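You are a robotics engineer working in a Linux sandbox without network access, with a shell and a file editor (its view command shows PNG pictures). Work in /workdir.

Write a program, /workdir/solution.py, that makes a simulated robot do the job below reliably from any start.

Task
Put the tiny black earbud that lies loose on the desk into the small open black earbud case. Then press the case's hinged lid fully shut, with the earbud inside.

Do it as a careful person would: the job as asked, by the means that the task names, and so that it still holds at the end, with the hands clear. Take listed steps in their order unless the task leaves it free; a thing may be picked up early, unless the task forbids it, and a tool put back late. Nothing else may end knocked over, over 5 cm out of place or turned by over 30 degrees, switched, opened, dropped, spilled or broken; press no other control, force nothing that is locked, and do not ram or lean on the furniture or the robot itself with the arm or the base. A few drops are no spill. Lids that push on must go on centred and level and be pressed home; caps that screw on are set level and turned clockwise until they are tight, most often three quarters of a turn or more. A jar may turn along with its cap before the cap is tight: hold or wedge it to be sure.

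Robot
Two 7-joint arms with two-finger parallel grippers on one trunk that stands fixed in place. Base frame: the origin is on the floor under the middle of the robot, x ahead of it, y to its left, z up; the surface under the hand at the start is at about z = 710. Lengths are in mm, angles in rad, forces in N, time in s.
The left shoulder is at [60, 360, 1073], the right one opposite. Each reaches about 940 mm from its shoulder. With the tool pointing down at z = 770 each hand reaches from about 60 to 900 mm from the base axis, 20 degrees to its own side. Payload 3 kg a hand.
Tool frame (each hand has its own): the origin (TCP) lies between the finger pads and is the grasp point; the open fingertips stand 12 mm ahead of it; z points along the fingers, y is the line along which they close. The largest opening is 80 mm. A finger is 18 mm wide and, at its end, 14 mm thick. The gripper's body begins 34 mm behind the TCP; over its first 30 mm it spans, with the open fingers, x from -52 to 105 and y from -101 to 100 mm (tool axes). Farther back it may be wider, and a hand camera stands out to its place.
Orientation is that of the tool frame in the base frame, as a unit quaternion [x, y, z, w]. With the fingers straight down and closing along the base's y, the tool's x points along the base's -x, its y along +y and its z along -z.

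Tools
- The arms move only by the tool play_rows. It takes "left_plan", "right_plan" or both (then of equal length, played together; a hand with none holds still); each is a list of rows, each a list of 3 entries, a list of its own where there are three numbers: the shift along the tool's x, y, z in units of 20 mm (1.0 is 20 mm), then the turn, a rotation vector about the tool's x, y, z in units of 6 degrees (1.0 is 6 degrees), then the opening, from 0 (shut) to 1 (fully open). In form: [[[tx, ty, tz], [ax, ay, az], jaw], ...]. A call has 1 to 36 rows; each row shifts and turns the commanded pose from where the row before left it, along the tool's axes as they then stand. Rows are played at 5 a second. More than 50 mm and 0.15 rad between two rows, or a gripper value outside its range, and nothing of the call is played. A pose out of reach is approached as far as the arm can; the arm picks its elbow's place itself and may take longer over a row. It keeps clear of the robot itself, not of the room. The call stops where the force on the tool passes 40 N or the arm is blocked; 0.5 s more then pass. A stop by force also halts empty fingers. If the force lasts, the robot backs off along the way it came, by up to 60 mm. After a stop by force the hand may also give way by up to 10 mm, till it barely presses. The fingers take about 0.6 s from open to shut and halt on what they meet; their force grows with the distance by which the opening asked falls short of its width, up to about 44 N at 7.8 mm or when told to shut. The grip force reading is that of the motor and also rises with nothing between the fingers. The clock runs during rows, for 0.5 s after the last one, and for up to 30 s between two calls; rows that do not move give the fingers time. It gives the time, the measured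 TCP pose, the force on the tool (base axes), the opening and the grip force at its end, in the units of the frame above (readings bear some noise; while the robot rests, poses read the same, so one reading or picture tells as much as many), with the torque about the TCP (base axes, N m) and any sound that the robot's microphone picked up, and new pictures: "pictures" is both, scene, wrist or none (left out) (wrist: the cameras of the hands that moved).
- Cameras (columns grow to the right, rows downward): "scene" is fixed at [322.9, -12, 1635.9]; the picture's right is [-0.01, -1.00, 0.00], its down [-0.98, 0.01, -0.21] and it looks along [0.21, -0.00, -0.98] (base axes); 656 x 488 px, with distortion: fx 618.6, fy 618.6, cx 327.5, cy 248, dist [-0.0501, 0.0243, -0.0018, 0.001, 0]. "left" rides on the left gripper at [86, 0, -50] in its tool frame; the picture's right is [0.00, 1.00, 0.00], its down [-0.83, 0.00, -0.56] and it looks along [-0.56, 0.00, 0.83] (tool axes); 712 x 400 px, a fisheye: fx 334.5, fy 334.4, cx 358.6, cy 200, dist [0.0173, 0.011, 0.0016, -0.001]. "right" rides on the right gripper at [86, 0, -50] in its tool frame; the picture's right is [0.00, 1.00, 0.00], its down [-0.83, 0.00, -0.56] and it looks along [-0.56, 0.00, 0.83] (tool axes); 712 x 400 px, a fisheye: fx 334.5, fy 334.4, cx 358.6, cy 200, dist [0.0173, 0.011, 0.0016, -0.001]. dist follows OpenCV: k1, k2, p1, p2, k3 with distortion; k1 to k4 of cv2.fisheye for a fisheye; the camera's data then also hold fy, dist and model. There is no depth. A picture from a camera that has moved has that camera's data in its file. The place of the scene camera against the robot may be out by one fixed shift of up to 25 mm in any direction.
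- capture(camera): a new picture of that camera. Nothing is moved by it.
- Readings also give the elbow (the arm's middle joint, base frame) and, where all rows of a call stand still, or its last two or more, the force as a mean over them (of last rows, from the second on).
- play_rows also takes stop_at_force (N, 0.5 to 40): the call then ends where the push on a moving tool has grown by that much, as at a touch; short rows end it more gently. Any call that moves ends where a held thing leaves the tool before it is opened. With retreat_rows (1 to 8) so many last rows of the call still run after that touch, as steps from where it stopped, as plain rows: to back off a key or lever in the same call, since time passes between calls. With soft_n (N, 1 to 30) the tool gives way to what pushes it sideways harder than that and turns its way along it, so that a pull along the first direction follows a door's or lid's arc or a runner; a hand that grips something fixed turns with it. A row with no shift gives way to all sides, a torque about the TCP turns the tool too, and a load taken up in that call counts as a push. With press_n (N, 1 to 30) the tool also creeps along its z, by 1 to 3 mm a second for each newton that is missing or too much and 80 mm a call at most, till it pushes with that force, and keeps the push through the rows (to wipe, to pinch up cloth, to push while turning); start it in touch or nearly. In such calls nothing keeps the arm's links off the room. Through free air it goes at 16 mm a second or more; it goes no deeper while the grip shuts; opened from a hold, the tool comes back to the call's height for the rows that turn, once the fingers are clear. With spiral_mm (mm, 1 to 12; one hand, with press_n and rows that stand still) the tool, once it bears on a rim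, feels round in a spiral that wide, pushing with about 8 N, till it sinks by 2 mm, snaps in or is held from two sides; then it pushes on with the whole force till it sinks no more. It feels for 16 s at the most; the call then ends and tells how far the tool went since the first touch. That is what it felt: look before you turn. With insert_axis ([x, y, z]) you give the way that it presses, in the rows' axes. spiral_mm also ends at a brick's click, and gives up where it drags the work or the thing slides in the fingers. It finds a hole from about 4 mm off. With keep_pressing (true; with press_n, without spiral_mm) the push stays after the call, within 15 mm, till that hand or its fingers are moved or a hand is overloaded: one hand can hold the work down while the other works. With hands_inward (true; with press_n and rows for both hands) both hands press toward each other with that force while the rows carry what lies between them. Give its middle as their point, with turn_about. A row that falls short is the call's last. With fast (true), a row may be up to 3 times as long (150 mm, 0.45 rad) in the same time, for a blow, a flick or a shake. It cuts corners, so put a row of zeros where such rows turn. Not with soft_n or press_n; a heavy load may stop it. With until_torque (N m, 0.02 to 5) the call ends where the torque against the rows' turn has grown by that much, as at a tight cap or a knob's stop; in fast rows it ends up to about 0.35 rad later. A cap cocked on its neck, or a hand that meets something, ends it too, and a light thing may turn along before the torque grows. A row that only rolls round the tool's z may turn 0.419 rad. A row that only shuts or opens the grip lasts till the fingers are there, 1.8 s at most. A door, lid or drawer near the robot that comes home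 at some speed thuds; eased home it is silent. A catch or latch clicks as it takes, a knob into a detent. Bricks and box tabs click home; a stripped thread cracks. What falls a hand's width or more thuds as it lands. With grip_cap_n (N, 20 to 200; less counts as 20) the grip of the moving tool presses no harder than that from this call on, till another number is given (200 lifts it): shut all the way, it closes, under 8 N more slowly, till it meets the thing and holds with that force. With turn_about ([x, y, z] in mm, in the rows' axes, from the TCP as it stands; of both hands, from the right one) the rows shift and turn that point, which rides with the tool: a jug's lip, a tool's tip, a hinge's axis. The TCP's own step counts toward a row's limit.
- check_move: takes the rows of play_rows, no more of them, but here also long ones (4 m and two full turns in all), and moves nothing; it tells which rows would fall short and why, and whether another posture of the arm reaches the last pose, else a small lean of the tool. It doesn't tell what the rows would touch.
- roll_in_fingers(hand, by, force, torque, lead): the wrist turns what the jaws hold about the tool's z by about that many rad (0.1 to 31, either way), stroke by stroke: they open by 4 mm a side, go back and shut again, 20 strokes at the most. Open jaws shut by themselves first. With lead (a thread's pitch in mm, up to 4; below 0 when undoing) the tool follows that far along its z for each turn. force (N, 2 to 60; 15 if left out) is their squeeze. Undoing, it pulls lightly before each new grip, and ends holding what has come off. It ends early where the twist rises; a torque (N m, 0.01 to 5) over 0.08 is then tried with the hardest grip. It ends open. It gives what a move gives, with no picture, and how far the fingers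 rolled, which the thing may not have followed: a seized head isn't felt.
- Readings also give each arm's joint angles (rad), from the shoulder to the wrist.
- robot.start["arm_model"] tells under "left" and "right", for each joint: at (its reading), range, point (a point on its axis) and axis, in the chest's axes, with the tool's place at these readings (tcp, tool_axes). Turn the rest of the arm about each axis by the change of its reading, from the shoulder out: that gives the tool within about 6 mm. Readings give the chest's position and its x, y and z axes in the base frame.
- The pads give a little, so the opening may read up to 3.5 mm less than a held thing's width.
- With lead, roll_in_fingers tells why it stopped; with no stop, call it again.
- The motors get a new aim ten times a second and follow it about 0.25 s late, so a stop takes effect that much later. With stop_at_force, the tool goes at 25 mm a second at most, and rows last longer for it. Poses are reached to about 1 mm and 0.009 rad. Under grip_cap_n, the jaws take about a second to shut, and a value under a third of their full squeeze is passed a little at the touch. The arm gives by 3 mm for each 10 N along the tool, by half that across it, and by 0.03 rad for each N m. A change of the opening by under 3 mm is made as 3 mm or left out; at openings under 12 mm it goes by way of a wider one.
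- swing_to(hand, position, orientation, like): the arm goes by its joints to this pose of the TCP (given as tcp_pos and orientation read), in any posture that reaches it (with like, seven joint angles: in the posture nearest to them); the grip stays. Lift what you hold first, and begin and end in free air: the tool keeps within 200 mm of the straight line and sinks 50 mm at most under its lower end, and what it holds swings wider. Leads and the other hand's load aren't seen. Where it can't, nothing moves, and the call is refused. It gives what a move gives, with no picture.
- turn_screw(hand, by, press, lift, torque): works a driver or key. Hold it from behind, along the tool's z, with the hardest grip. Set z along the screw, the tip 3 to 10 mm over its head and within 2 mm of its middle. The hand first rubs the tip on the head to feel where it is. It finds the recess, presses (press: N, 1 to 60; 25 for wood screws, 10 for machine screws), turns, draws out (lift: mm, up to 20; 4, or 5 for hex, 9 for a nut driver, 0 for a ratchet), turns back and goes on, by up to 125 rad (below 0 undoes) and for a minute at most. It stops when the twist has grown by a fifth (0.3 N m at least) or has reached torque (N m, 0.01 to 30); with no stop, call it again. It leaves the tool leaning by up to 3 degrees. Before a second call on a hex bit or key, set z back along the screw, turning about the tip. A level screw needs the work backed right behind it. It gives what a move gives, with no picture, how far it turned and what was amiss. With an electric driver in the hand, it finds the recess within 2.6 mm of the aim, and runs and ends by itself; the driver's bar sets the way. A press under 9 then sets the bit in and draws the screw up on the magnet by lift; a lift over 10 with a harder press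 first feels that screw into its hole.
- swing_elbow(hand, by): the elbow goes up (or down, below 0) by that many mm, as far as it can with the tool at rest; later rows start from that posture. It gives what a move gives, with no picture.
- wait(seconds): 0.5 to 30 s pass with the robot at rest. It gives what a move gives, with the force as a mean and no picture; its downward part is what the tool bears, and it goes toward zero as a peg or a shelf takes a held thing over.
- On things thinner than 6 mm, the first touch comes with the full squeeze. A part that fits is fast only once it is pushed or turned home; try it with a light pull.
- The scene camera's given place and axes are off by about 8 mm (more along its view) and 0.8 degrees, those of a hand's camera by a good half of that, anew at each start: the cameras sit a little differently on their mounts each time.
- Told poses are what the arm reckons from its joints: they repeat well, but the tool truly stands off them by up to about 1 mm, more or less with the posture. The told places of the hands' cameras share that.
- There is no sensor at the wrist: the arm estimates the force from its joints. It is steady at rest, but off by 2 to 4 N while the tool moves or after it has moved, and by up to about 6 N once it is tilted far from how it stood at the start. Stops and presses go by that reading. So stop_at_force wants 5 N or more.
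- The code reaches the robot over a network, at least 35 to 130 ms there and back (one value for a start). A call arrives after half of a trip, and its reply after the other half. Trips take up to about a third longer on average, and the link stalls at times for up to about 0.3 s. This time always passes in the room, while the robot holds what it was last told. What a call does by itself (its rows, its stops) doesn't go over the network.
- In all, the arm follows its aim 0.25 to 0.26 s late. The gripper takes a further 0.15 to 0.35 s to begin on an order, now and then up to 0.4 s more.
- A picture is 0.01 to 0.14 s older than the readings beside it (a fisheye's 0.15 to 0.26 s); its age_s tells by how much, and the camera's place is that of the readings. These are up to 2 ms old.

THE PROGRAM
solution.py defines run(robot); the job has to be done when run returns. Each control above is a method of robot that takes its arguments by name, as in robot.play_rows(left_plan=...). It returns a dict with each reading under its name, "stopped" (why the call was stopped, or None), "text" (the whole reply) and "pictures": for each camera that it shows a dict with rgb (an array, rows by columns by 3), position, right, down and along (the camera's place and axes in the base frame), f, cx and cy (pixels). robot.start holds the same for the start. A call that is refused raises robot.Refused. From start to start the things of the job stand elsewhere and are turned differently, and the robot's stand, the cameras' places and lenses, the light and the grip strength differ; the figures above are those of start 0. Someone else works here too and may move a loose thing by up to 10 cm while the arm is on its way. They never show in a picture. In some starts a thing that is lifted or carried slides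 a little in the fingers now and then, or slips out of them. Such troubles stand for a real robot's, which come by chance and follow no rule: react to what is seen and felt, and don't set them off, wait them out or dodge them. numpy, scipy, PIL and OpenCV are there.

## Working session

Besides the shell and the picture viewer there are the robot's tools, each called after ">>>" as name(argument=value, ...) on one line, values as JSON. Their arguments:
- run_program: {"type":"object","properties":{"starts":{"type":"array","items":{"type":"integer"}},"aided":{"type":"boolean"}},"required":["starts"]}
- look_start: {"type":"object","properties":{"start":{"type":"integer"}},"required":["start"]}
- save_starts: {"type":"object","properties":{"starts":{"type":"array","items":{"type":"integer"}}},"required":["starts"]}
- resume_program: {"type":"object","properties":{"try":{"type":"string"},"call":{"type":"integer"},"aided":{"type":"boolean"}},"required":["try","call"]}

Start 0 reads:
clock: 0.0
left_tcp_pos: [638.4, 280.7, 973.8]
left_orientation: [0.0, 1.0, 0.0, 0.0]
left_ft_force: [0.0, 0.0, 0.0]
left_ft_torque: [0.0, 0.0, 0.0]
left_width: 80.0
left_grip_force: 0.0
left_joint angles: [0.099, 0.216, 0.038, 2.051, -0.01, 0.873, 0.143]
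left_elbow: [206.9, 342.1, 1364.1]
right_tcp_pos: [526.2, -298.0, 1014.3]
right_orientation: [0.0, 1.0, 0.0, 0.0]
right_ft_force: [0.0, 0.0, 0.0]
right_ft_torque: [0.0, 0.0, 0.0]
right_width: 80.0
right_grip_force: 0.1
right_joint angles: [0.051, -0.159, 0.08, 2.409, 0.016, 0.892, 0.12]
right_elbow: [91.0, -352.1, 1398.1]
chest position: [0.0, -0.1, 1072.9]
chest axes: [[1.0, -0.0002, 0.0], [0.0002, 1.0, 0.0], [0.0, 0.0, 1.0]]
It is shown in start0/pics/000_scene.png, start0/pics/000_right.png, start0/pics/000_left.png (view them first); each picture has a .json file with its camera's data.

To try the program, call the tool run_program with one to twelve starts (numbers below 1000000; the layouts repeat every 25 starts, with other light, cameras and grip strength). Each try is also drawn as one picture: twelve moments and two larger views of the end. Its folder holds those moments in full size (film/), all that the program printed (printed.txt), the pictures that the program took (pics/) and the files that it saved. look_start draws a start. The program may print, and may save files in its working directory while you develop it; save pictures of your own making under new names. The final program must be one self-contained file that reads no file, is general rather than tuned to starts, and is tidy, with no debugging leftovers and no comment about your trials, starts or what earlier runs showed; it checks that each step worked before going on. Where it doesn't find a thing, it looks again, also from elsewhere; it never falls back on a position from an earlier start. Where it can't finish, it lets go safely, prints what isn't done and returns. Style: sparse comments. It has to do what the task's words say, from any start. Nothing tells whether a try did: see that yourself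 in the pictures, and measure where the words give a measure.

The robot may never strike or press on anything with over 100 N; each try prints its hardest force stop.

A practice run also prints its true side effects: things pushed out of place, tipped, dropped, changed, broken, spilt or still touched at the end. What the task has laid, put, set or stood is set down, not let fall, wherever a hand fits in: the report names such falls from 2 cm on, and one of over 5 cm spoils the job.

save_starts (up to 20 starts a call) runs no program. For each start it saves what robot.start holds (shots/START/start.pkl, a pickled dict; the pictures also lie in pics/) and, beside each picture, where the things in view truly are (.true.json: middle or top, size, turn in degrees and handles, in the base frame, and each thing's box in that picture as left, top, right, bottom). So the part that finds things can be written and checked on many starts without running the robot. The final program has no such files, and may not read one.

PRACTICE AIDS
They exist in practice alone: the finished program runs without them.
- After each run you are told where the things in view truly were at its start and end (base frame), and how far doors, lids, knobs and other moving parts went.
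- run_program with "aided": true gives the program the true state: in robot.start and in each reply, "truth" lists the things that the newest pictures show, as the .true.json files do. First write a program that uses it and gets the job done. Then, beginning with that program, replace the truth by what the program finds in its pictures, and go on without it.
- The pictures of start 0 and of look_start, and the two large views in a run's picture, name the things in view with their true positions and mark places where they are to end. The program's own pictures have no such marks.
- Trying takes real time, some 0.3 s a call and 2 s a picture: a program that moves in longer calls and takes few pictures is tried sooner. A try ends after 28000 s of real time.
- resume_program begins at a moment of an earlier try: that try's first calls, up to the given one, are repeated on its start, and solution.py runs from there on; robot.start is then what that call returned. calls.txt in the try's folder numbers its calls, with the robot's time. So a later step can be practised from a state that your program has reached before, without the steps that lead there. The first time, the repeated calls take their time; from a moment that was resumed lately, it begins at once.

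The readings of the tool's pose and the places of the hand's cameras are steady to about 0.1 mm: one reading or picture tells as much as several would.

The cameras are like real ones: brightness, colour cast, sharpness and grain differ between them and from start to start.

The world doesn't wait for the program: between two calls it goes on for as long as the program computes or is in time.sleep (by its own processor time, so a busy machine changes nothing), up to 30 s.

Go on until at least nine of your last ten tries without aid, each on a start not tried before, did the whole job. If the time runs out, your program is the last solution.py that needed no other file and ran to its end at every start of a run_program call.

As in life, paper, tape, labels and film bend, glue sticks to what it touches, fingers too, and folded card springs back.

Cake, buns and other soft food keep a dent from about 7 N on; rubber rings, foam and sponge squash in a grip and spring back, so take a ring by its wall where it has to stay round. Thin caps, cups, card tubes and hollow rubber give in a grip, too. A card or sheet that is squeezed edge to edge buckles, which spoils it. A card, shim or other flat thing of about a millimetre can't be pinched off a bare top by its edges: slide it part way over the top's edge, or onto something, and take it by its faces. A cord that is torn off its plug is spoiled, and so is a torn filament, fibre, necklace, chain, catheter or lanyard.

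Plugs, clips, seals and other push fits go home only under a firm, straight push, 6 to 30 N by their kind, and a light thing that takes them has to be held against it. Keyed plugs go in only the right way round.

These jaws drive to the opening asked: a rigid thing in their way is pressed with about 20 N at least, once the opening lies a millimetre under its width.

```bash
cd /workdir; ls -laR . | head -50; cat start0/pics/*.json; nproc; free -g; python3 -V; pip list 2>/dev/null
```

```text
.:
total 16
drwxr-xr-x  4 agent agent 4096 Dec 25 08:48 .
drwxr-xr-x 22 root  root  4096 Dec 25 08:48 ..
drwxr-xr-x  2 agent agent 4096 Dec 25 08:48 pics
drwxr-xr-x  3 agent agent 4096 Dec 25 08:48 start0

./pics:
total 8
drwxr-xr-x 2 agent agent 4096 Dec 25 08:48 .
drwxr-xr-x 4 agent agent 4096 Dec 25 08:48 ..

./start0:
total 12
drwxr-xr-x 3 agent agent 4096 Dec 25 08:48 .
drwxr-xr-x 4 agent agent 4096 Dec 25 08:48 ..
drwxr-xr-x 2 agent agent 4096 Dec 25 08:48 pics

./start0/pics:
total 1244
drwxr-xr-x 2 agent agent   4096 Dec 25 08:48 .
drwxr-xr-x 3 agent agent   4096 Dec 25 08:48 ..
-rw-r--r-- 1 agent agent    268 Jan  1  1970 000_left.json
-rw-r--r-- 1 agent agent 383603 Jan  1  1970 000_left.png
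-rw-r--r-- 1 agent agent    267 Jan  1  1970 000_right.json
-rw-r--r-- 1 agent agent 383906 Jan  1  1970 000_right.png
-rw-r--r-- 1 agent agent    274 Jan  1  1970 000_scene.json
-rw-r--r-- 1 agent agent 479784 Jan  1  1970 000_scene.png
{"position": [551.7, 281.4, 1023.7], "right": [-0.0012, 1.0, -0.0003], "down": [0.8266, 0.0012, 0.5628], "along": [0.5628, 0.0005, -0.8266], "f": 334.5, "cx": 358.6, "cy": 200.0, "fy": 334.4, "dist": [0.0173, 0.011, 0.0016, -0.001], "model": "fisheye", "age_s": 0.177}{"position": [439.3, -298.3, 1064.6], "right": [-0.0006, 1.0, -0.0004], "down": [0.8266, 0.0007, 0.5627], "along": [0.5627, -0.0, -0.8266], "f": 334.5, "cx": 358.6, "cy": 200.0, "fy": 334.4, "dist": [0.0173, 0.011, 0.0016, -0.001], "model": "fisheye", "age_s": 0.183}{"position": [322.9, -12.0, 1635.9], "right": [-0.0122, -0.9999, 0.0], "down": [-0.9777, 0.012, -0.2097], "along": [0.2097, -0.0026, -0.9778], "f": 618.6, "cx": 327.5, "cy": 248.0, "fy": 618.6, "dist": [-0.0501, 0.0243, -0.0018, 0.001, 0], "model": "radial", "age_s": 0.046}2
               total        used        free      shared  buff/cache   available
Mem:               3           0           3           0           0           3
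Swap:              0           0           0
Python 3.13.15
```

View /workdir/start0/pics/000_scene.png

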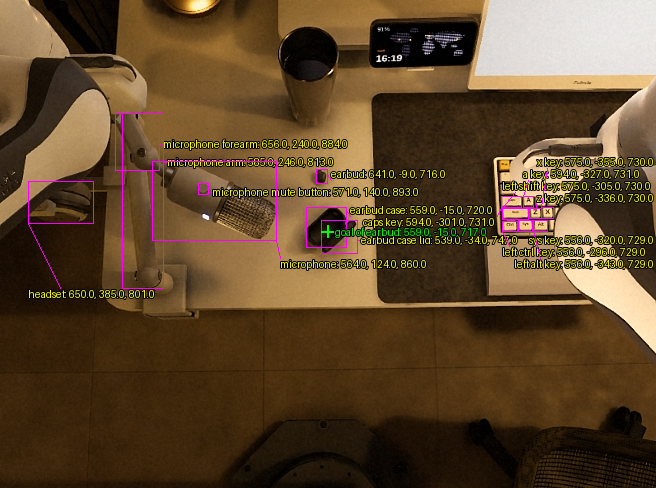

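View /workdir/start0/pics/000_right.png

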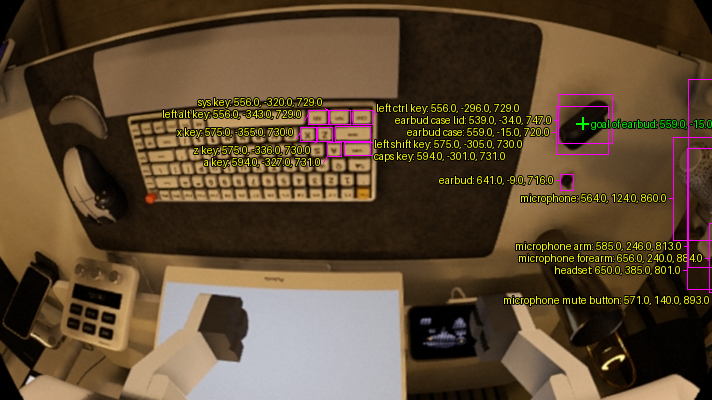

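View /workdir/start0/pics/000_left.png

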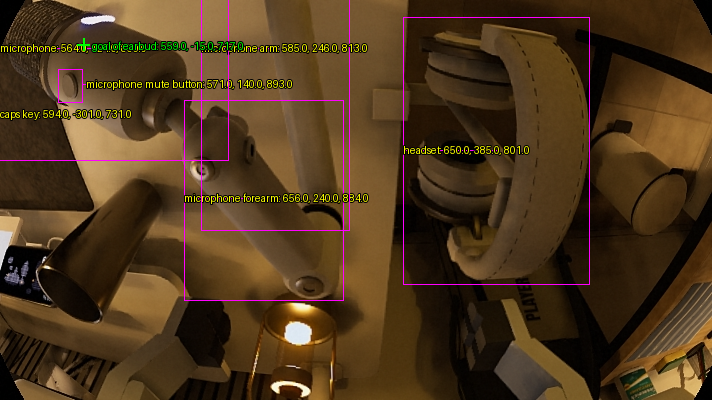

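>>> save_starts(starts=[0,1,2,3,4,5,6,7,8,9,10,11,12,13,14,15,16,17,18,19])

```text
shots/0: start.pkl, pics/000_scene.true.json, pics/000_right.true.json, pics/000_left.true.json
shots/1: start.pkl, pics/000_scene.true.json, pics/000_right.true.json, pics/000_left.true.json
shots/2: start.pkl, pics/000_scene.true.json, pics/000_right.true.json, pics/000_left.true.json
shots/3: start.pkl, pics/000_scene.true.json, pics/000_right.true.json, pics/000_left.true.json
shots/4: start.pkl, pics/000_scene.true.json, pics/000_right.true.json, pics/000_left.true.json
shots/5: start.pkl, pics/000_scene.true.json, pics/000_right.true.json, pics/000_left.true.json
shots/6: start.pkl, pics/000_scene.true.json, pics/000_right.true.json, pics/000_left.true.json
shots/7: start.pkl, pics/000_scene.true.json, pics/000_right.true.json, pics/000_left.true.json
shots/8: start.pkl, pics/000_scene.true.json, pics/000_right.true.json, pics/000_left.true.json
shots/9: start.pkl, pics/000_scene.true.json, pics/000_right.true.json, pics/000_left.true.json
shots/10: start.pkl, pics/000_scene.true.json, pics/000_right.true.json, pics/000_left.true.json
shots/11: start.pkl, pics/000_scene.true.json, pics/000_right.true.json, pics/000_left.true.json
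shots/12: start.pkl, pics/000_scene.true.json, pics/000_right.true.json, pics/000_left.true.json
shots/13: start.pkl, pics/000_scene.true.json, pics/000_right.true.json, pics/000_left.true.json
shots/14: start.pkl, pics/000_scene.true.json, pics/000_right.true.json, pics/000_left.true.json
shots/15: start.pkl, pics/000_scene.true.json, pics/000_right.true.json, pics/000_left.true.json
shots/16: start.pkl, pics/000_scene.true.json, pics/000_right.true.json, pics/000_left.true.json
shots/17: start.pkl, pics/000_scene.true.json, pics/000_right.true.json, pics/000_left.true.json
shots/18: start.pkl, pics/000_scene.true.json, pics/000_right.true.json, pics/000_left.true.json
shots/19: start.pkl, pics/000_scene.true.json, pics/000_right.true.json, pics/000_left.true.json
```

```bash
cd /workdir; ls shots/0 shots/0/pics; cat shots/0/pics/000_scene.true.json; echo; python3 -c "
import pickle
d=pickle.load(open('shots/0/start.pkl','rb'))
for k,v in d.items():
    if k=='pictures':
        for c,p in v.items(): print(c,{a:(b if a!='rgb' else b.shape) for a,b in p.items()})
    else: print(k,':',v)
import cv2,scipy,numpy;print(cv2.__version__,scipy.__version__,numpy.__version__)
"; python3 -c "help('modules')" 2>/dev/null | tail -80
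```

```text
shots/0:
pics
start.pkl

shots/0/pics:
000_left.json
000_left.png
000_left.true.json
000_right.json
000_right.png
000_right.true.json
000_scene.json
000_scene.png
000_scene.true.json
{"time_s": 0.0, "things": [{"name": "earbud", "centre": [641.0, -9.0, 716.0], "size": [18.0, 15.0, 12.0], "yaw": -13.0, "tilt": 0, "foot_top_z": [710.0, 722.0], "box": [316, 169, 327, 183]}, {"name": "earbud case", "centre": [559.0, -15.0, 720.0], "size": [66.0, 36.0, 20.0], "yaw": 133.0, "tilt": 0, "foot_top_z": [710.0, 730.0], "box": [306, 207, 346, 247]}, {"name": "earbud case lid", "centre": [539.0, -34.0, 747.0], "handles": [[537.0, -36.0, 764.0]], "moves": "turns", "axis": [0.68, -0.73, 0.0], "pivot": [546.0, -27.0, 730.0], "now": 100.0, "shut_open": [0.0, 100.0], "box": [321, 220, 357, 253]}, {"name": "microphone forearm", "centre": [656.0, 240.0, 884.0], "moves": "turns", "axis": [0.0, 0.0, 1.0], "pivot": [690.0, 259.0, 825.0], "now": -0.0, "shut_open": [-40.0, 60.0], "box": [115, 113, 159, 170]}, {"name": "microphone arm", "centre": [585.0, 246.0, 813.0], "handles": [[583.0, 245.0, 812.0]], "moves": "turns", "axis": [0.0, 0.0, 1.0], "pivot": [475.0, 232.0, 800.0], "now": 0.0, "shut_open": [-50.0, 15.0], "box": [122, 113, 163, 288]}, {"name": "microphone mute button", "centre": [571.0, 140.0, 893.0], "handles": [[571.0, 140.0, 895.0]], "moves": "slides", "axis": [0.09, 0.21, -0.97], "now": -0.0, "shut_open": [0.0, 2.0], "box": [198, 183, 208, 194]}, {"name": "microphone", "centre": [564.0, 124.0, 860.0], "moves": "turns", "axis": [-0.92, 0.4, 0.0], "pivot": [615.0, 217.0, 888.0], "now": -0.0, "shut_open": [-10.0, 45.0], "box": [152, 161, 276, 240]}, {"name": "headset", "centre": [650.0, 385.0, 801.0], "size": [84.0, 181.0, 197.0], "yaw": -90.0, "tilt": 0, "foot_top_z": [703.0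, 900.0], "box": [28, 181, 93, 223]}, {"name": "left ctrl key", "centre": [556.0, -296.0, 729.0], "handles": [[556.0, -296.0, 731.0]], "moves": "slides", "axis": [0.05, 0.0, -1.0], "now": -0.0, "shut_open": [0.0, 3.0], "box": [502, 221, 517, 231]}, {"name": "sys key", "centre": [556.0, -320.0, 729.0], "handles": [[556.0, -320.0, 731.0]], "moves": "slides", "axis": [0.05, 0.0, -1.0], "now": -0.0, "shut_open": [0.0, 3.0], "box": [518, 220, 532, 231]}, {"name": "left shift key", "centre": [575.0, -305.0, 730.0], "handles": [[575.0, -305.0, 732.0]], "moves": "slides", "axis": [0.05, 0.0, -1.0], "now": -0.0, "shut_open": [0.0, 3.0], "box": [502, 208, 528, 219]}, {"name": "left alt key", "centre": [556.0, -343.0, 729.0], "handles": [[556.0, -343.0, 731.0]], "moves": "slides", "axis": [0.05, 0.0, -1.0], "now": -0.0, "shut_open": [0.0, 3.0], "box": [533, 220, 547, 231]}, {"name": "z key", "centre": [575.0, -336.0, 730.0], "handles": [[575.0, -336.0, 732.0]], "moves": "slides", "axis": [0.05, 0.0, -1.0], "now": -0.0, "shut_open": [0.0, 3.0], "box": [529, 208, 541, 218]}, {"name": "caps key", "centre": [594.0, -301.0, 731.0], "handles": [[594.0, -301.0, 733.0]], "moves": "slides", "axis": [0.05, 0.0, -1.0], "now": -0.0, "shut_open": [0.0, 3.0], "box": [501, 196, 521, 207]}, {"name": "a key", "centre": [594.0, -327.0, 731.0], "handles": [[594.0, -327.0, 733.0]], "moves": "slides", "axis": [0.05, 0.0, -1.0], "now": -0.0, "shut_open": [0.0, 3.0], "box": [523, 196, 533, 207]}, {"name": "x key", "centre": [575.0, -355.0, 730.0], "handles": [[575.0, -355.0, 732.0]], "moves": "slides", "axis": [0.05, 0.0, -1.0], "now": -0.0, "shut_open": [0.0, 3.0], "box": [541, 207, 553, 218]}]}
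stopped : None
text : clock: 0.0
left_tcp_pos: [638.4, 280.7, 973.8]
left_orientation: [0.0, 1.0, 0.0, 0.0]
left_ft_force: [0.0, 0.0, 0.0]
left_ft_torque: [0.0, 0.0, 0.0]
left_width: 80.0
left_grip_force: 0.0
left_joint angles: [0.099, 0.216, 0.038, 2.051, -0.01, 0.873, 0.143]
left_elbow: [206.9, 342.1, 1364.1]
right_tcp_pos: [526.2, -298.0, 1014.3]
right_orientation: [0.0, 1.0, 0.0, 0.0]
right_ft_force: [0.0, 0.0, 0.0]
right_ft_torque: [0.0, 0.0, 0.0]
right_width: 80.0
right_grip_force: 0.1
right_joint angles: [0.051, -0.159, 0.08, 2.409, 0.016, 0.892, 0.12]
right_elbow: [91.0, -352.1, 1398.1]
chest position: [0.0, -0.1, 1072.9]
chest axes: [[1.0, -0.0002, 0.0], [0.0002, 1.0, 0.0], [0.0, 0.0, 1.0]]
clock : 0.0
left_tcp_pos : [638.4, 280.7, 973.8]
left_orientation : [0.0, 1.0, 0.0, 0.0]
left_ft_force : [0.0, 0.0, 0.0]
left_ft_torque : [0.0, 0.0, 0.0]
left_width : 80.0
left_grip_force : 0.0
left_joint angles : [0.099, 0.216, 0.038, 2.051, -0.01, 0.873, 0.143]
left_elbow : [206.9, 342.1, 1364.1]
right_tcp_pos : [526.2, -298.0, 1014.3]
right_orientation : [0.0, 1.0, 0.0, 0.0]
right_ft_force : [0.0, 0.0, 0.0]
right_ft_torque : [0.0, 0.0, 0.0]
right_width : 80.0
right_grip_force : 0.1
right_joint angles : [0.051, -0.159, 0.08, 2.409, 0.016, 0.892, 0.12]
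right_elbow : [91.0, -352.1, 1398.1]
chest position : [0.0, -0.1, 1072.9]
chest axes : [[1.0, -0.0002, 0.0], [0.0002, 1.0, 0.0], [0.0, 0.0, 1.0]]
scene {'position': array([ 322.9,  -12. , 1635.9]), 'right': array([-0.0122, -0.9999,  0.    ]), 'down': array([-0.9777,  0.012 , -0.2097]), 'along': array([ 0.2097, -0.0026, -0.9778]), 'f': 618.6, 'cx': 327.5, 'cy': 248.0, 'fy': 618.6, 'dist': array([-0.0501,  0.0243, -0.0018,  0.001 ,  0.    ]), 'model': 'radial', 'age_s': 0.046, 'rgb': (488, 656, 3)}
right {'position': array([ 439.3, -298.3, 1064.6]), 'right': array([-6.e-04,  1.e+00, -4.e-04]), 'down': array([8.266e-01, 7.000e-04, 5.627e-01]), 'along': array([ 0.5627, -0.    , -0.8266]), 'f': 334.5, 'cx': 358.6, 'cy': 200.0, 'fy': 334.4, 'dist': array([ 0.0173,  0.011 ,  0.0016, -0.001 ]), 'model': 'fisheye', 'age_s': 0.183, 'rgb': (400, 712, 3)}
left {'position': array([ 551.7,  281.4, 1023.7]), 'right': array([-1.2e-03,  1.0e+00, -3.0e-04]), 'down': array([0.8266, 0.0012, 0.5628]), 'along': array([ 5.628e-01,  5.000e-04, -8.266e-01]), 'f': 334.5, 'cx': 358.6, 'cy': 200.0, 'fy': 334.4, 'dist': array([ 0.0173,  0.011 ,  0.0016, -0.001 ]), 'model': 'fisheye', 'age_s': 0.177, 'rgb': (400, 712, 3)}
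arm_model : {'left': {'at': [0.09931, 0.21642, 0.03787, 2.05163, -0.01065, 0.87354, 0.14329], 'range': [[-2.86234, 2.86234], [-1.72788, 1.72788], [-2.86234, 2.86234], [0.10472, 3.03687], [-2.86234, 2.86234], [-0.57596, 3.12414], [-3.64774, 2.07694]], 'point': [[60.0, 360.0, 0.0], [60.0, 360.0, 0.0], [127.5, 353.3, 308.6], [207.3, 342.2, 290.9], [551.3, 293.5, 107.7], [551.3, 293.5, 107.7], [638.4, 280.9, 0.7]], 'axis': [[0.0, 0.0, -1.0], [0.0991, 0.9951, 0.0], [-0.2137, 0.0213, -0.9767], [0.1359, 0.9907, -0.0081], [-0.7589, 0.1094, 0.642], [0.1426, 0.9898, 0.0], [-0.0002, 0.0001, 1.0]], 'slides': [False, False, False, False, False, False, False], 'tcp': [638.4, 280.9, -99.3], 'tool_axes': [[-1.0, -0.0001, -0.0002], [-0.0001, 1.0, -0.0001], [0.0002, -0.0001, -1.0]]}, 'right': {'at': [0.05079, -0.15917, 0.08046, 2.40803, 0.01641, 0.89221, 0.11973], 'range': [[-2.86234, 2.86234], [-1.72788, 1.72788], [-2.86234, 2.86234], [0.10472, 3.03687], [-2.86234, 2.86234], [-0.57596, 3.12414], [-3.64774, 2.07694]], 'point': [[60.0, -360.0, 0.0], [60.0, -360.0, 0.0], [10.0, -362.5, 312.0], [90.7, -351.8, 325.0], [438.8, -308.5, 148.3], [438.8, -308.5, 148.3], [526.2, -297.9, 41.3]], 'axis': [[0.0, 0.0, 1.0], [-0.0508, 0.9987, 0.0], [-0.1583, -0.0081, 0.9874], [-0.1299, 0.9915, -0.0127], [0.773, 0.0932, -0.6276], [-0.1196, 0.9928, 0.0001], [0.0002, 0.0001, -1.0]], 'slides': [False, False, False, False, False, False, False], 'tcp': [526.2, -297.9, -58.7], 'tool_axes': [[-1.0, -0.0002, -0.0002], [-0.0002, 1.0, 0.0001], [0.0002, 0.0001, -1.0]]}}
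4.12.0 1.16.1 2.3.5
__future__          _string             fileinput           resource
__hello__           _strptime           fnmatch             rlcompleter
__phello__          _struct             fractions           robot_link
_abc                _suggestions        fsspec              runpy
_aix_support        _symtable           ftplib              sched
_android_support    _sysconfig          functools           scipy
_apple_support      _sysconfigdata__linux_x86_64-linux-gnu gc                  secrets
_ast                _testbuffer         genericpath         select
_asyncio            _testcapi           getopt              selectors
_bisect             _testclinic         getpass             shelve
_blake2             _testclinic_limited gettext             shlex
_bz2                _testexternalinspection glfw                shutil
_codecs             _testimportmultiple glob                signal
_codecs_cn          _testinternalcapi   graphlib            site
_codecs_hk          _testlimitedcapi    grp                 smtplib
_codecs_iso2022     _testmultiphase     gzip                socket
_codecs_jp          _testsinglephase    hashlib             socketserver
_codecs_kr          _thread             heapq               sqlite3
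_codecs_tw          _threading_local    hmac                sre_compile
_collections        _tokenize           html                sre_constants
_collections_abc    _tracemalloc        http                sre_parse
_colorize           _typing             idlelib             ssl
_compat_pickle      _uuid               imaplib             stat
_compression        _warnings           importlib           statistics
_contextvars        _weakref            importlib_resources string
_csv                _weakrefset         inspect             stringprep
_ctypes             _xxtestfuzz         io                  struct
_ctypes_test        _zoneinfo           ipaddress           subprocess
_curses             abc                 itertools           symtable
_curses_panel       absl                json                sys
_datetime           antigravity         keyword             sysconfig
_dbm                argparse            linecache           syslog
_decimal            array               locale              tabnanny
_elementtree        ast                 logging             tarfile
_functools          asyncio             lzma                tempfile
_gdbm               atexit              mailbox             termios
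_hashlib            base64              marshal             test
_heapq              bdb                 math                textwrap
_imp                binascii            mimetypes           this
_interpchannels     bisect              mmap                threading
_interpqueues       builtins            modulefinder        time
_interpreters       bz2                 mujoco              timeit
_io                 cProfile            multiprocessing     tkinter
_ios_support        calendar            netrc               token
_json               cmath               ntpath              tokenize
_locale             cmd                 nturl2path          tomllib
_lsprof             code                numbers             trace
_lzma               codecs              numpy               traceback
_markupbase         codeop              opcode              tracemalloc
_md5                collections         operator            tty
_multibytecodec     colorsys            optparse            turtle
_multiprocessing    compileall          os                  turtledemo
_opcode             concurrent          pathlib             types
_opcode_metadata    configparser        pdb                 typing
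_operator           contextlib          pickle              typing_extensions
_osx_support        contextvars         pickletools         unicodedata
_pickle             copy                pkgutil             unittest
_posixshmem         copyreg             platform            urllib
_posixsubprocess    csv                 plistlib            uuid
_py_abc             ctypes              poplib              venv
_pydatetime         curses              posix               warnings
_pydecimal          cv2                 posixpath           wave
_pyio               dataclasses         pprint              weakref
_pylong             datetime            profile             webbrowser
_pyrepl             dbm                 pstats              wsgiref
_queue              decimal             pty                 xml
_random             difflib             pwd                 xmlrpc
_sha1               dis                 py_compile          xxlimited
_sha2               doctest             pyclbr              xxlimited_35
_sha3               email               pydoc               xxsubtype
_signal             encodings           pydoc_data          zipapp
_sitebuiltins       ensurepip           pyexpat             zipfile
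_socket             enum                queue               zipimport
_sqlite3            errno               quopri              zipp
_sre                etils               random              zlib
_ssl                faulthandler        re                  zoneinfo

Enter any module name to get more help.  Or, type "modules spam" to search
for modules whose name or summary contain the string "spam".
```

```bash
cd /workdir; cat > summ.py <<'E'
import pickle,json,glob,sys,numpy as np
for s in sorted(int(p.split('/')[1]) for p in glob.glob('shots/*')):
    d=pickle.load(open(f'shots/{s}/start.pkl','rb'))
    T={}
    for c in ['left','right','scene']:
        for t in json.load(open(f'shots/{s}/pics/000_{c}.true.json'))['things']: T[t['name']]=t
    e=T.get('earbud');c=T.get('earbud case');l=T.get('earbud case lid');m=T.get('microphone')
    print(s,'bud',e and (e['centre'],e['size'],e['yaw'],e['tilt']),'case',c and (c['centre'],c['size'],c['yaw']),'lid',l and (l['pivot'],l['axis'],l['now'],l['handles']),'mic',m and m['centre'], d['right_tcp_pos'],d['left_tcp_pos'])
E
python3 summ.py
python3 -c "
from PIL import Image
for k in range(2):
    W=Image.new('RGB',(656*3,488*3))
    for i in range(9):
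        W.paste(Image.open(f'shots/{k*9+i}/pics/000_scene.png'),(656*(i%3),488*(i//3)))
    W.save(f'/tmp/m{k}.png')
"
```

```text
0 bud ([641.0, -9.0, 716.0], [18.0, 15.0, 12.0], -13.0, 0) case ([559.0, -15.0, 720.0], [66.0, 36.0, 20.0], 133.0) lid ([546.0, -27.0, 730.0], [0.68, -0.73, 0.0], 100.0, [[537.0, -36.0, 764.0]]) mic [564.0, 124.0, 860.0] [526.2, -298.0, 1014.3] [638.4, 280.7, 973.8]
1 bud ([608.0, -72.0, 716.0], [18.0, 15.0, 12.0], 69.0, 0) case ([518.0, 112.0, 720.0], [66.0, 36.0, 20.0], 79.0) lid ([500.0, 115.0, 730.0], [-0.19, -0.98, 0.0], 100.0, [[488.0, 118.0, 764.0]]) mic [564.0, 124.0, 860.0] [536.6, -130.8, 950.4] [590.0, 366.7, 1027.8]
2 bud ([449.0, 42.0, 716.0], [18.0, 15.0, 12.0], 146.0, 0) case ([613.0, -41.0, 720.0], [66.0, 36.0, 20.0], 7.0) lid ([611.0, -23.0, 730.0], [-0.99, -0.13, 0.0], 100.0, [[609.0, -11.0, 764.0]]) mic [514.0, 74.0, 860.0] [620.0, -318.2, 975.1] [586.7, 205.1, 958.2]
3 bud ([568.0, 4.0, 716.0], [18.0, 15.0, 12.0], -78.0, 0) case ([483.0, 115.0, 720.0], [66.0, 36.0, 20.0], 179.0) lid ([483.0, 97.0, 730.0], [1.0, -0.02, 0.0], 100.0, [[482.0, 85.0, 764.0]]) mic [564.0, 174.0, 860.0] [632.0, -114.5, 982.5] [488.5, 254.5, 1040.0]
4 bud ([644.0, -54.0, 716.0], [18.0, 15.0, 12.0], 143.0, 0) case ([554.0, -12.0, 720.0], [66.0, 36.0, 20.0], 176.0) lid ([553.0, -30.0, 730.0], [1.0, -0.06, 0.0], 100.0, [[552.0, -42.0, 764.0]]) mic [614.0, 74.0, 860.0] [610.6, -301.8, 952.2] [641.5, 217.2, 977.6]
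5 bud ([822.0, 67.0, 716.0], [18.0, 15.0, 12.0], -27.0, 0) case ([846.0, -5.0, 720.0], [66.0, 36.0, 20.0], 106.0) lid ([829.0, -10.0, 730.0], [0.28, -0.96, 0.0], 100.0, [[817.0, -14.0, 764.0]]) mic [864.0, 124.0, 860.0] [633.2, -191.1, 1049.8] [481.3, 256.7, 959.8]
6 bud ([524.0, 9.0, 716.0], [18.0, 15.0, 12.0], 24.0, 0) case ([476.0, 72.0, 720.0], [66.0, 36.0, 20.0], 16.0) lid ([471.0, 89.0, 730.0], [-0.96, -0.27, 0.0], 100.0, [[468.0, 101.0, 764.0]]) mic [564.0, 174.0, 860.0] [496.8, -134.2, 957.6] [526.2, 344.5, 1037.8]
7 bud ([683.0, 115.0, 716.0], [18.0, 15.0, 12.0], -28.0, 0) case ([608.0, 5.0, 720.0], [66.0, 36.0, 20.0], -132.0) lid ([621.0, -7.0, 730.0], [0.68, 0.74, 0.0], 100.0, [[630.0, -15.0, 764.0]]) mic [564.0, 174.0, 860.0] [488.2, -192.6, 998.7] [510.7, 183.8, 944.2]
8 bud ([696.0, -9.0, 716.0], [18.0, 15.0, 12.0], -33.0, 0) case ([595.0, 70.0, 720.0], [66.0, 36.0, 20.0], 139.0) lid ([583.0, 56.0, 730.0], [0.75, -0.66, 0.0], 100.0, [[575.0, 47.0, 764.0]]) mic [614.0, 124.0, 860.0] [489.2, -190.4, 1049.7] [520.5, 238.9, 1051.0]
9 bud ([567.0, 13.0, 716.0], [18.0, 15.0, 12.0], -142.0, 0) case ([473.0, 2.0, 720.0], [66.0, 36.0, 20.0], 171.0) lid ([470.0, -16.0, 730.0], [0.99, -0.15, 0.0], 100.0, [[468.0, -28.0, 764.0]]) mic None [558.2, -243.6, 976.4] [651.8, 227.8, 1019.7]
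10 bud ([515.0, -61.0, 716.0], [18.0, 15.0, 12.0], -140.0, 0) case ([425.0, 32.0, 720.0], [66.0, 36.0, 20.0], -34.0) lid ([435.0, 47.0, 730.0], [-0.83, 0.55, 0.0], 100.0, [[442.0, 57.0, 764.0]]) mic [514.0, 124.0, 860.0] [535.7, -247.9, 1019.0] [576.3, 319.2, 1024.7]
11 bud ([605.0, -28.0, 716.0], [18.0, 15.0, 12.0], -177.0, 0) case ([525.0, 127.0, 720.0], [66.0, 36.0, 20.0], -171.0) lid ([528.0, 109.0, 730.0], [0.99, 0.15, 0.0], 100.0, [[530.0, 97.0, 764.0]]) mic [564.0, 124.0, 860.0] [480.8, -68.2, 1033.7] [517.1, 372.9, 1007.7]
12 bud ([407.0, -101.0, 716.0], [18.0, 15.0, 12.0], -37.0, 0) case ([514.0, -100.0, 720.0], [66.0, 36.0, 20.0], -105.0) lid ([531.0, -105.0, 730.0], [0.26, 0.97, 0.0], 100.0, [[543.0, -108.0, 764.0]]) mic [514.0, 74.0, 860.0] [499.3, -312.3, 954.8] [623.6, 180.3, 1011.7]
13 bud ([406.0, 137.0, 716.0], [18.0, 15.0, 12.0], 91.0, 0) case ([501.0, 40.0, 720.0], [66.0, 36.0, 20.0], -47.0) lid ([514.0, 52.0, 730.0], [-0.69, 0.73, 0.0], 100.0, [[523.0, 61.0, 764.0]]) mic [514.0, 174.0, 860.0] [503.5, -187.0, 1001.2] [541.4, 290.1, 1045.9]
14 bud ([202.0, -49.0, 716.0], [18.0, 15.0, 12.0], -121.0, 0) case ([415.0, -12.0, 720.0], [66.0, 36.0, 20.0], -49.0) lid ([429.0, 0.0, 730.0], [-0.66, 0.75, 0.0], 100.0, [[438.0, 8.0, 764.0]]) mic [314.0, 74.0, 860.0] [500.9, -260.8, 960.9] [479.9, 226.4, 1018.2]
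15 bud ([460.0, -63.0, 716.0], [18.0, 15.0, 12.0], -88.0, 0) case ([365.0, -83.0, 720.0], [66.0, 36.0, 20.0], -168.0) lid ([369.0, -101.0, 730.0], [0.98, 0.2, 0.0], 100.0, [[371.0, -113.0, 764.0]]) mic [464.0, 24.0, 860.0] [446.9, -306.1, 1005.0] [660.2, 164.7, 1023.1]
16 bud ([690.0, -16.0, 716.0], [18.0, 15.0, 12.0], 174.0, 0) case ([628.0, 112.0, 720.0], [66.0, 36.0, 20.0], -113.0) lid ([645.0, 105.0, 730.0], [0.39, 0.92, 0.0], 100.0, [[656.0, 100.0, 764.0]]) mic None [591.7, -214.9, 968.8] [488.5, 332.5, 988.3]
17 bud ([309.0, 120.0, 716.0], [18.0, 15.0, 12.0], -55.0, 0) case ([398.0, -37.0, 720.0], [66.0, 36.0, 20.0], 104.0) lid ([381.0, -41.0, 730.0], [0.24, -0.97, 0.0], 100.0, [[369.0, -44.0, 764.0]]) mic [364.0, 124.0, 860.0] [568.9, -206.5, 959.6] [487.7, 193.9, 981.5]
18 bud ([646.0, 55.0, 716.0], [18.0, 15.0, 12.0], -61.0, 0) case ([485.0, 155.0, 720.0], [66.0, 36.0, 20.0], 155.0) lid ([478.0, 139.0, 730.0], [0.91, -0.41, 0.0], 100.0, [[473.0, 127.0, 764.0]]) mic [564.0, 174.0, 860.0] [593.7, -119.2, 1052.1] [456.8, 321.9, 947.7]
19 bud ([363.0, 107.0, 716.0], [18.0, 15.0, 12.0], -58.0, 0) case ([448.0, 143.0, 720.0], [66.0, 36.0, 20.0], 89.0) lid ([430.0, 143.0, 730.0], [-0.02, -1.0, 0.0], 100.0, [[418.0, 144.0, 764.0]]) mic [364.0, 224.0, 860.0] [485.2, -5.5, 1015.3] [542.9, 429.4, 997.3]
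```

View /tmp/m0.png

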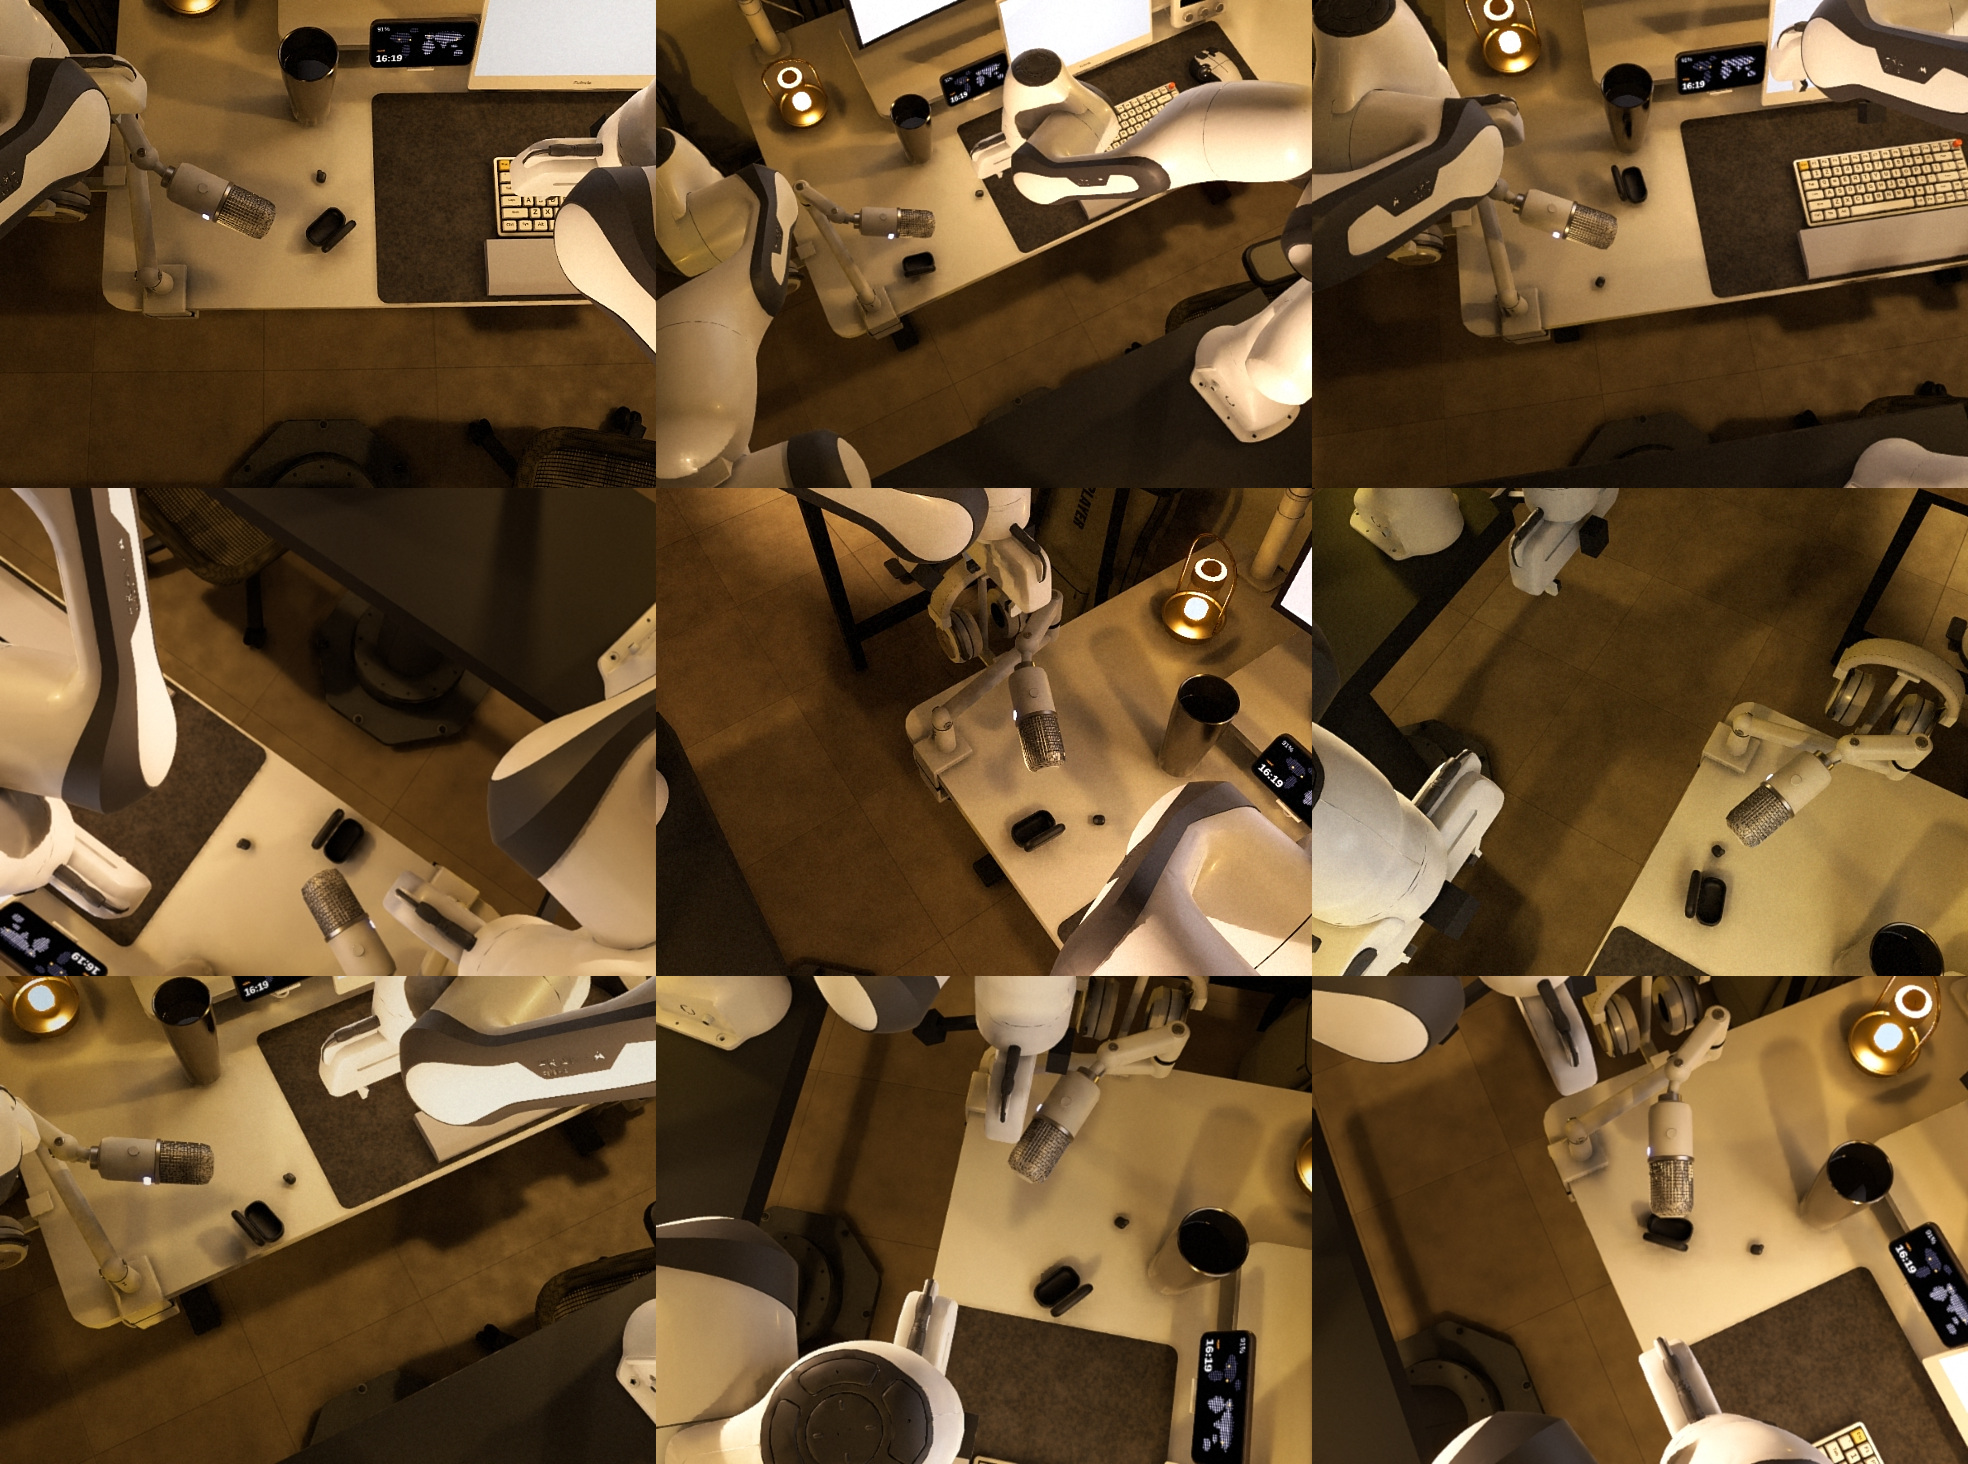

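View /tmp/m1.png

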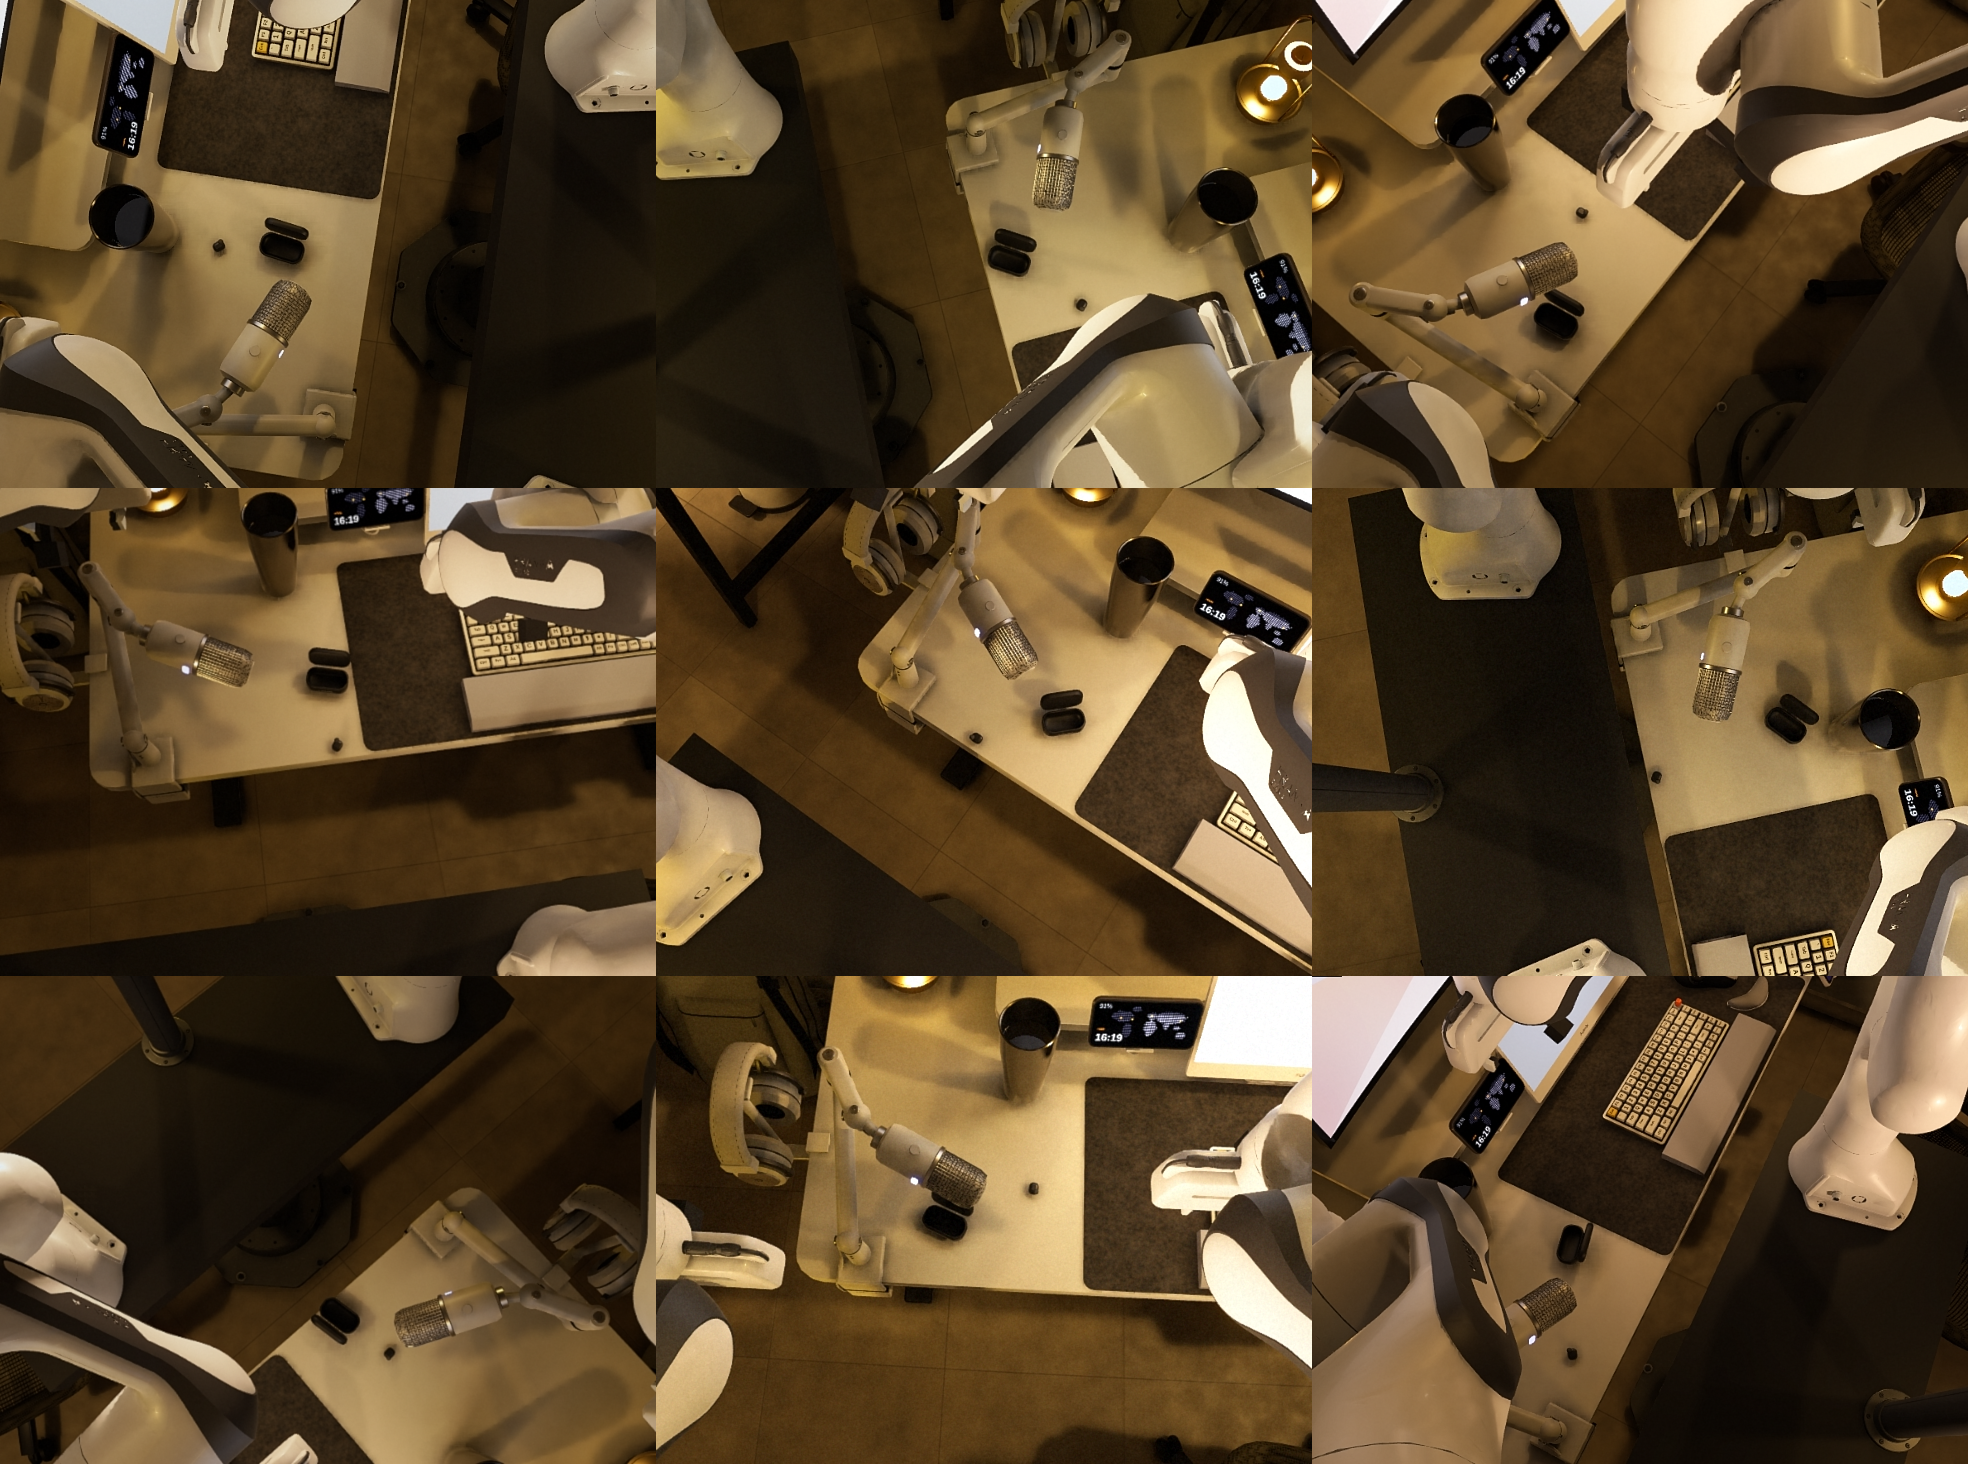

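>>> save_starts(starts=[20,21,22,23,24,25,26,27,28,29,30,31,32,33,34,35,36,37,38,39])

```text
shots/20: start.pkl, pics/000_scene.true.json, pics/000_right.true.json, pics/000_left.true.json
shots/21: start.pkl, pics/000_scene.true.json, pics/000_right.true.json, pics/000_left.true.json
shots/22: start.pkl, pics/000_scene.true.json, pics/000_right.true.json, pics/000_left.true.json
shots/23: start.pkl, pics/000_scene.true.json, pics/000_right.true.json, pics/000_left.true.json
shots/24: start.pkl, pics/000_scene.true.json, pics/000_right.true.json, pics/000_left.true.json
shots/25: start.pkl, pics/000_scene.true.json, pics/000_right.true.json, pics/000_left.true.json
shots/26: start.pkl, pics/000_scene.true.json, pics/000_right.true.json, pics/000_left.true.json
shots/27: start.pkl, pics/000_scene.true.json, pics/000_right.true.json, pics/000_left.true.json
shots/28: start.pkl, pics/000_scene.true.json, pics/000_right.true.json, pics/000_left.true.json
shots/29: start.pkl, pics/000_scene.true.json, pics/000_right.true.json, pics/000_left.true.json
shots/30: start.pkl, pics/000_scene.true.json, pics/000_right.true.json, pics/000_left.true.json
shots/31: start.pkl, pics/000_scene.true.json, pics/000_right.true.json, pics/000_left.true.json
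shots/32: start.pkl, pics/000_scene.true.json, pics/000_right.true.json, pics/000_left.true.json
shots/33: start.pkl, pics/000_scene.true.json, pics/000_right.true.json, pics/000_left.true.json
shots/34: start.pkl, pics/000_scene.true.json, pics/000_right.true.json, pics/000_left.true.json
shots/35: start.pkl, pics/000_scene.true.json, pics/000_right.true.json, pics/000_left.true.json
shots/36: start.pkl, pics/000_scene.true.json, pics/000_right.true.json, pics/000_left.true.json
shots/37: start.pkl, pics/000_scene.true.json, pics/000_right.true.json, pics/000_left.true.json
shots/38: start.pkl, pics/000_scene.true.json, pics/000_right.true.json, pics/000_left.true.json
shots/39: start.pkl, pics/000_scene.true.json, pics/000_right.true.json, pics/000_left.true.json
```

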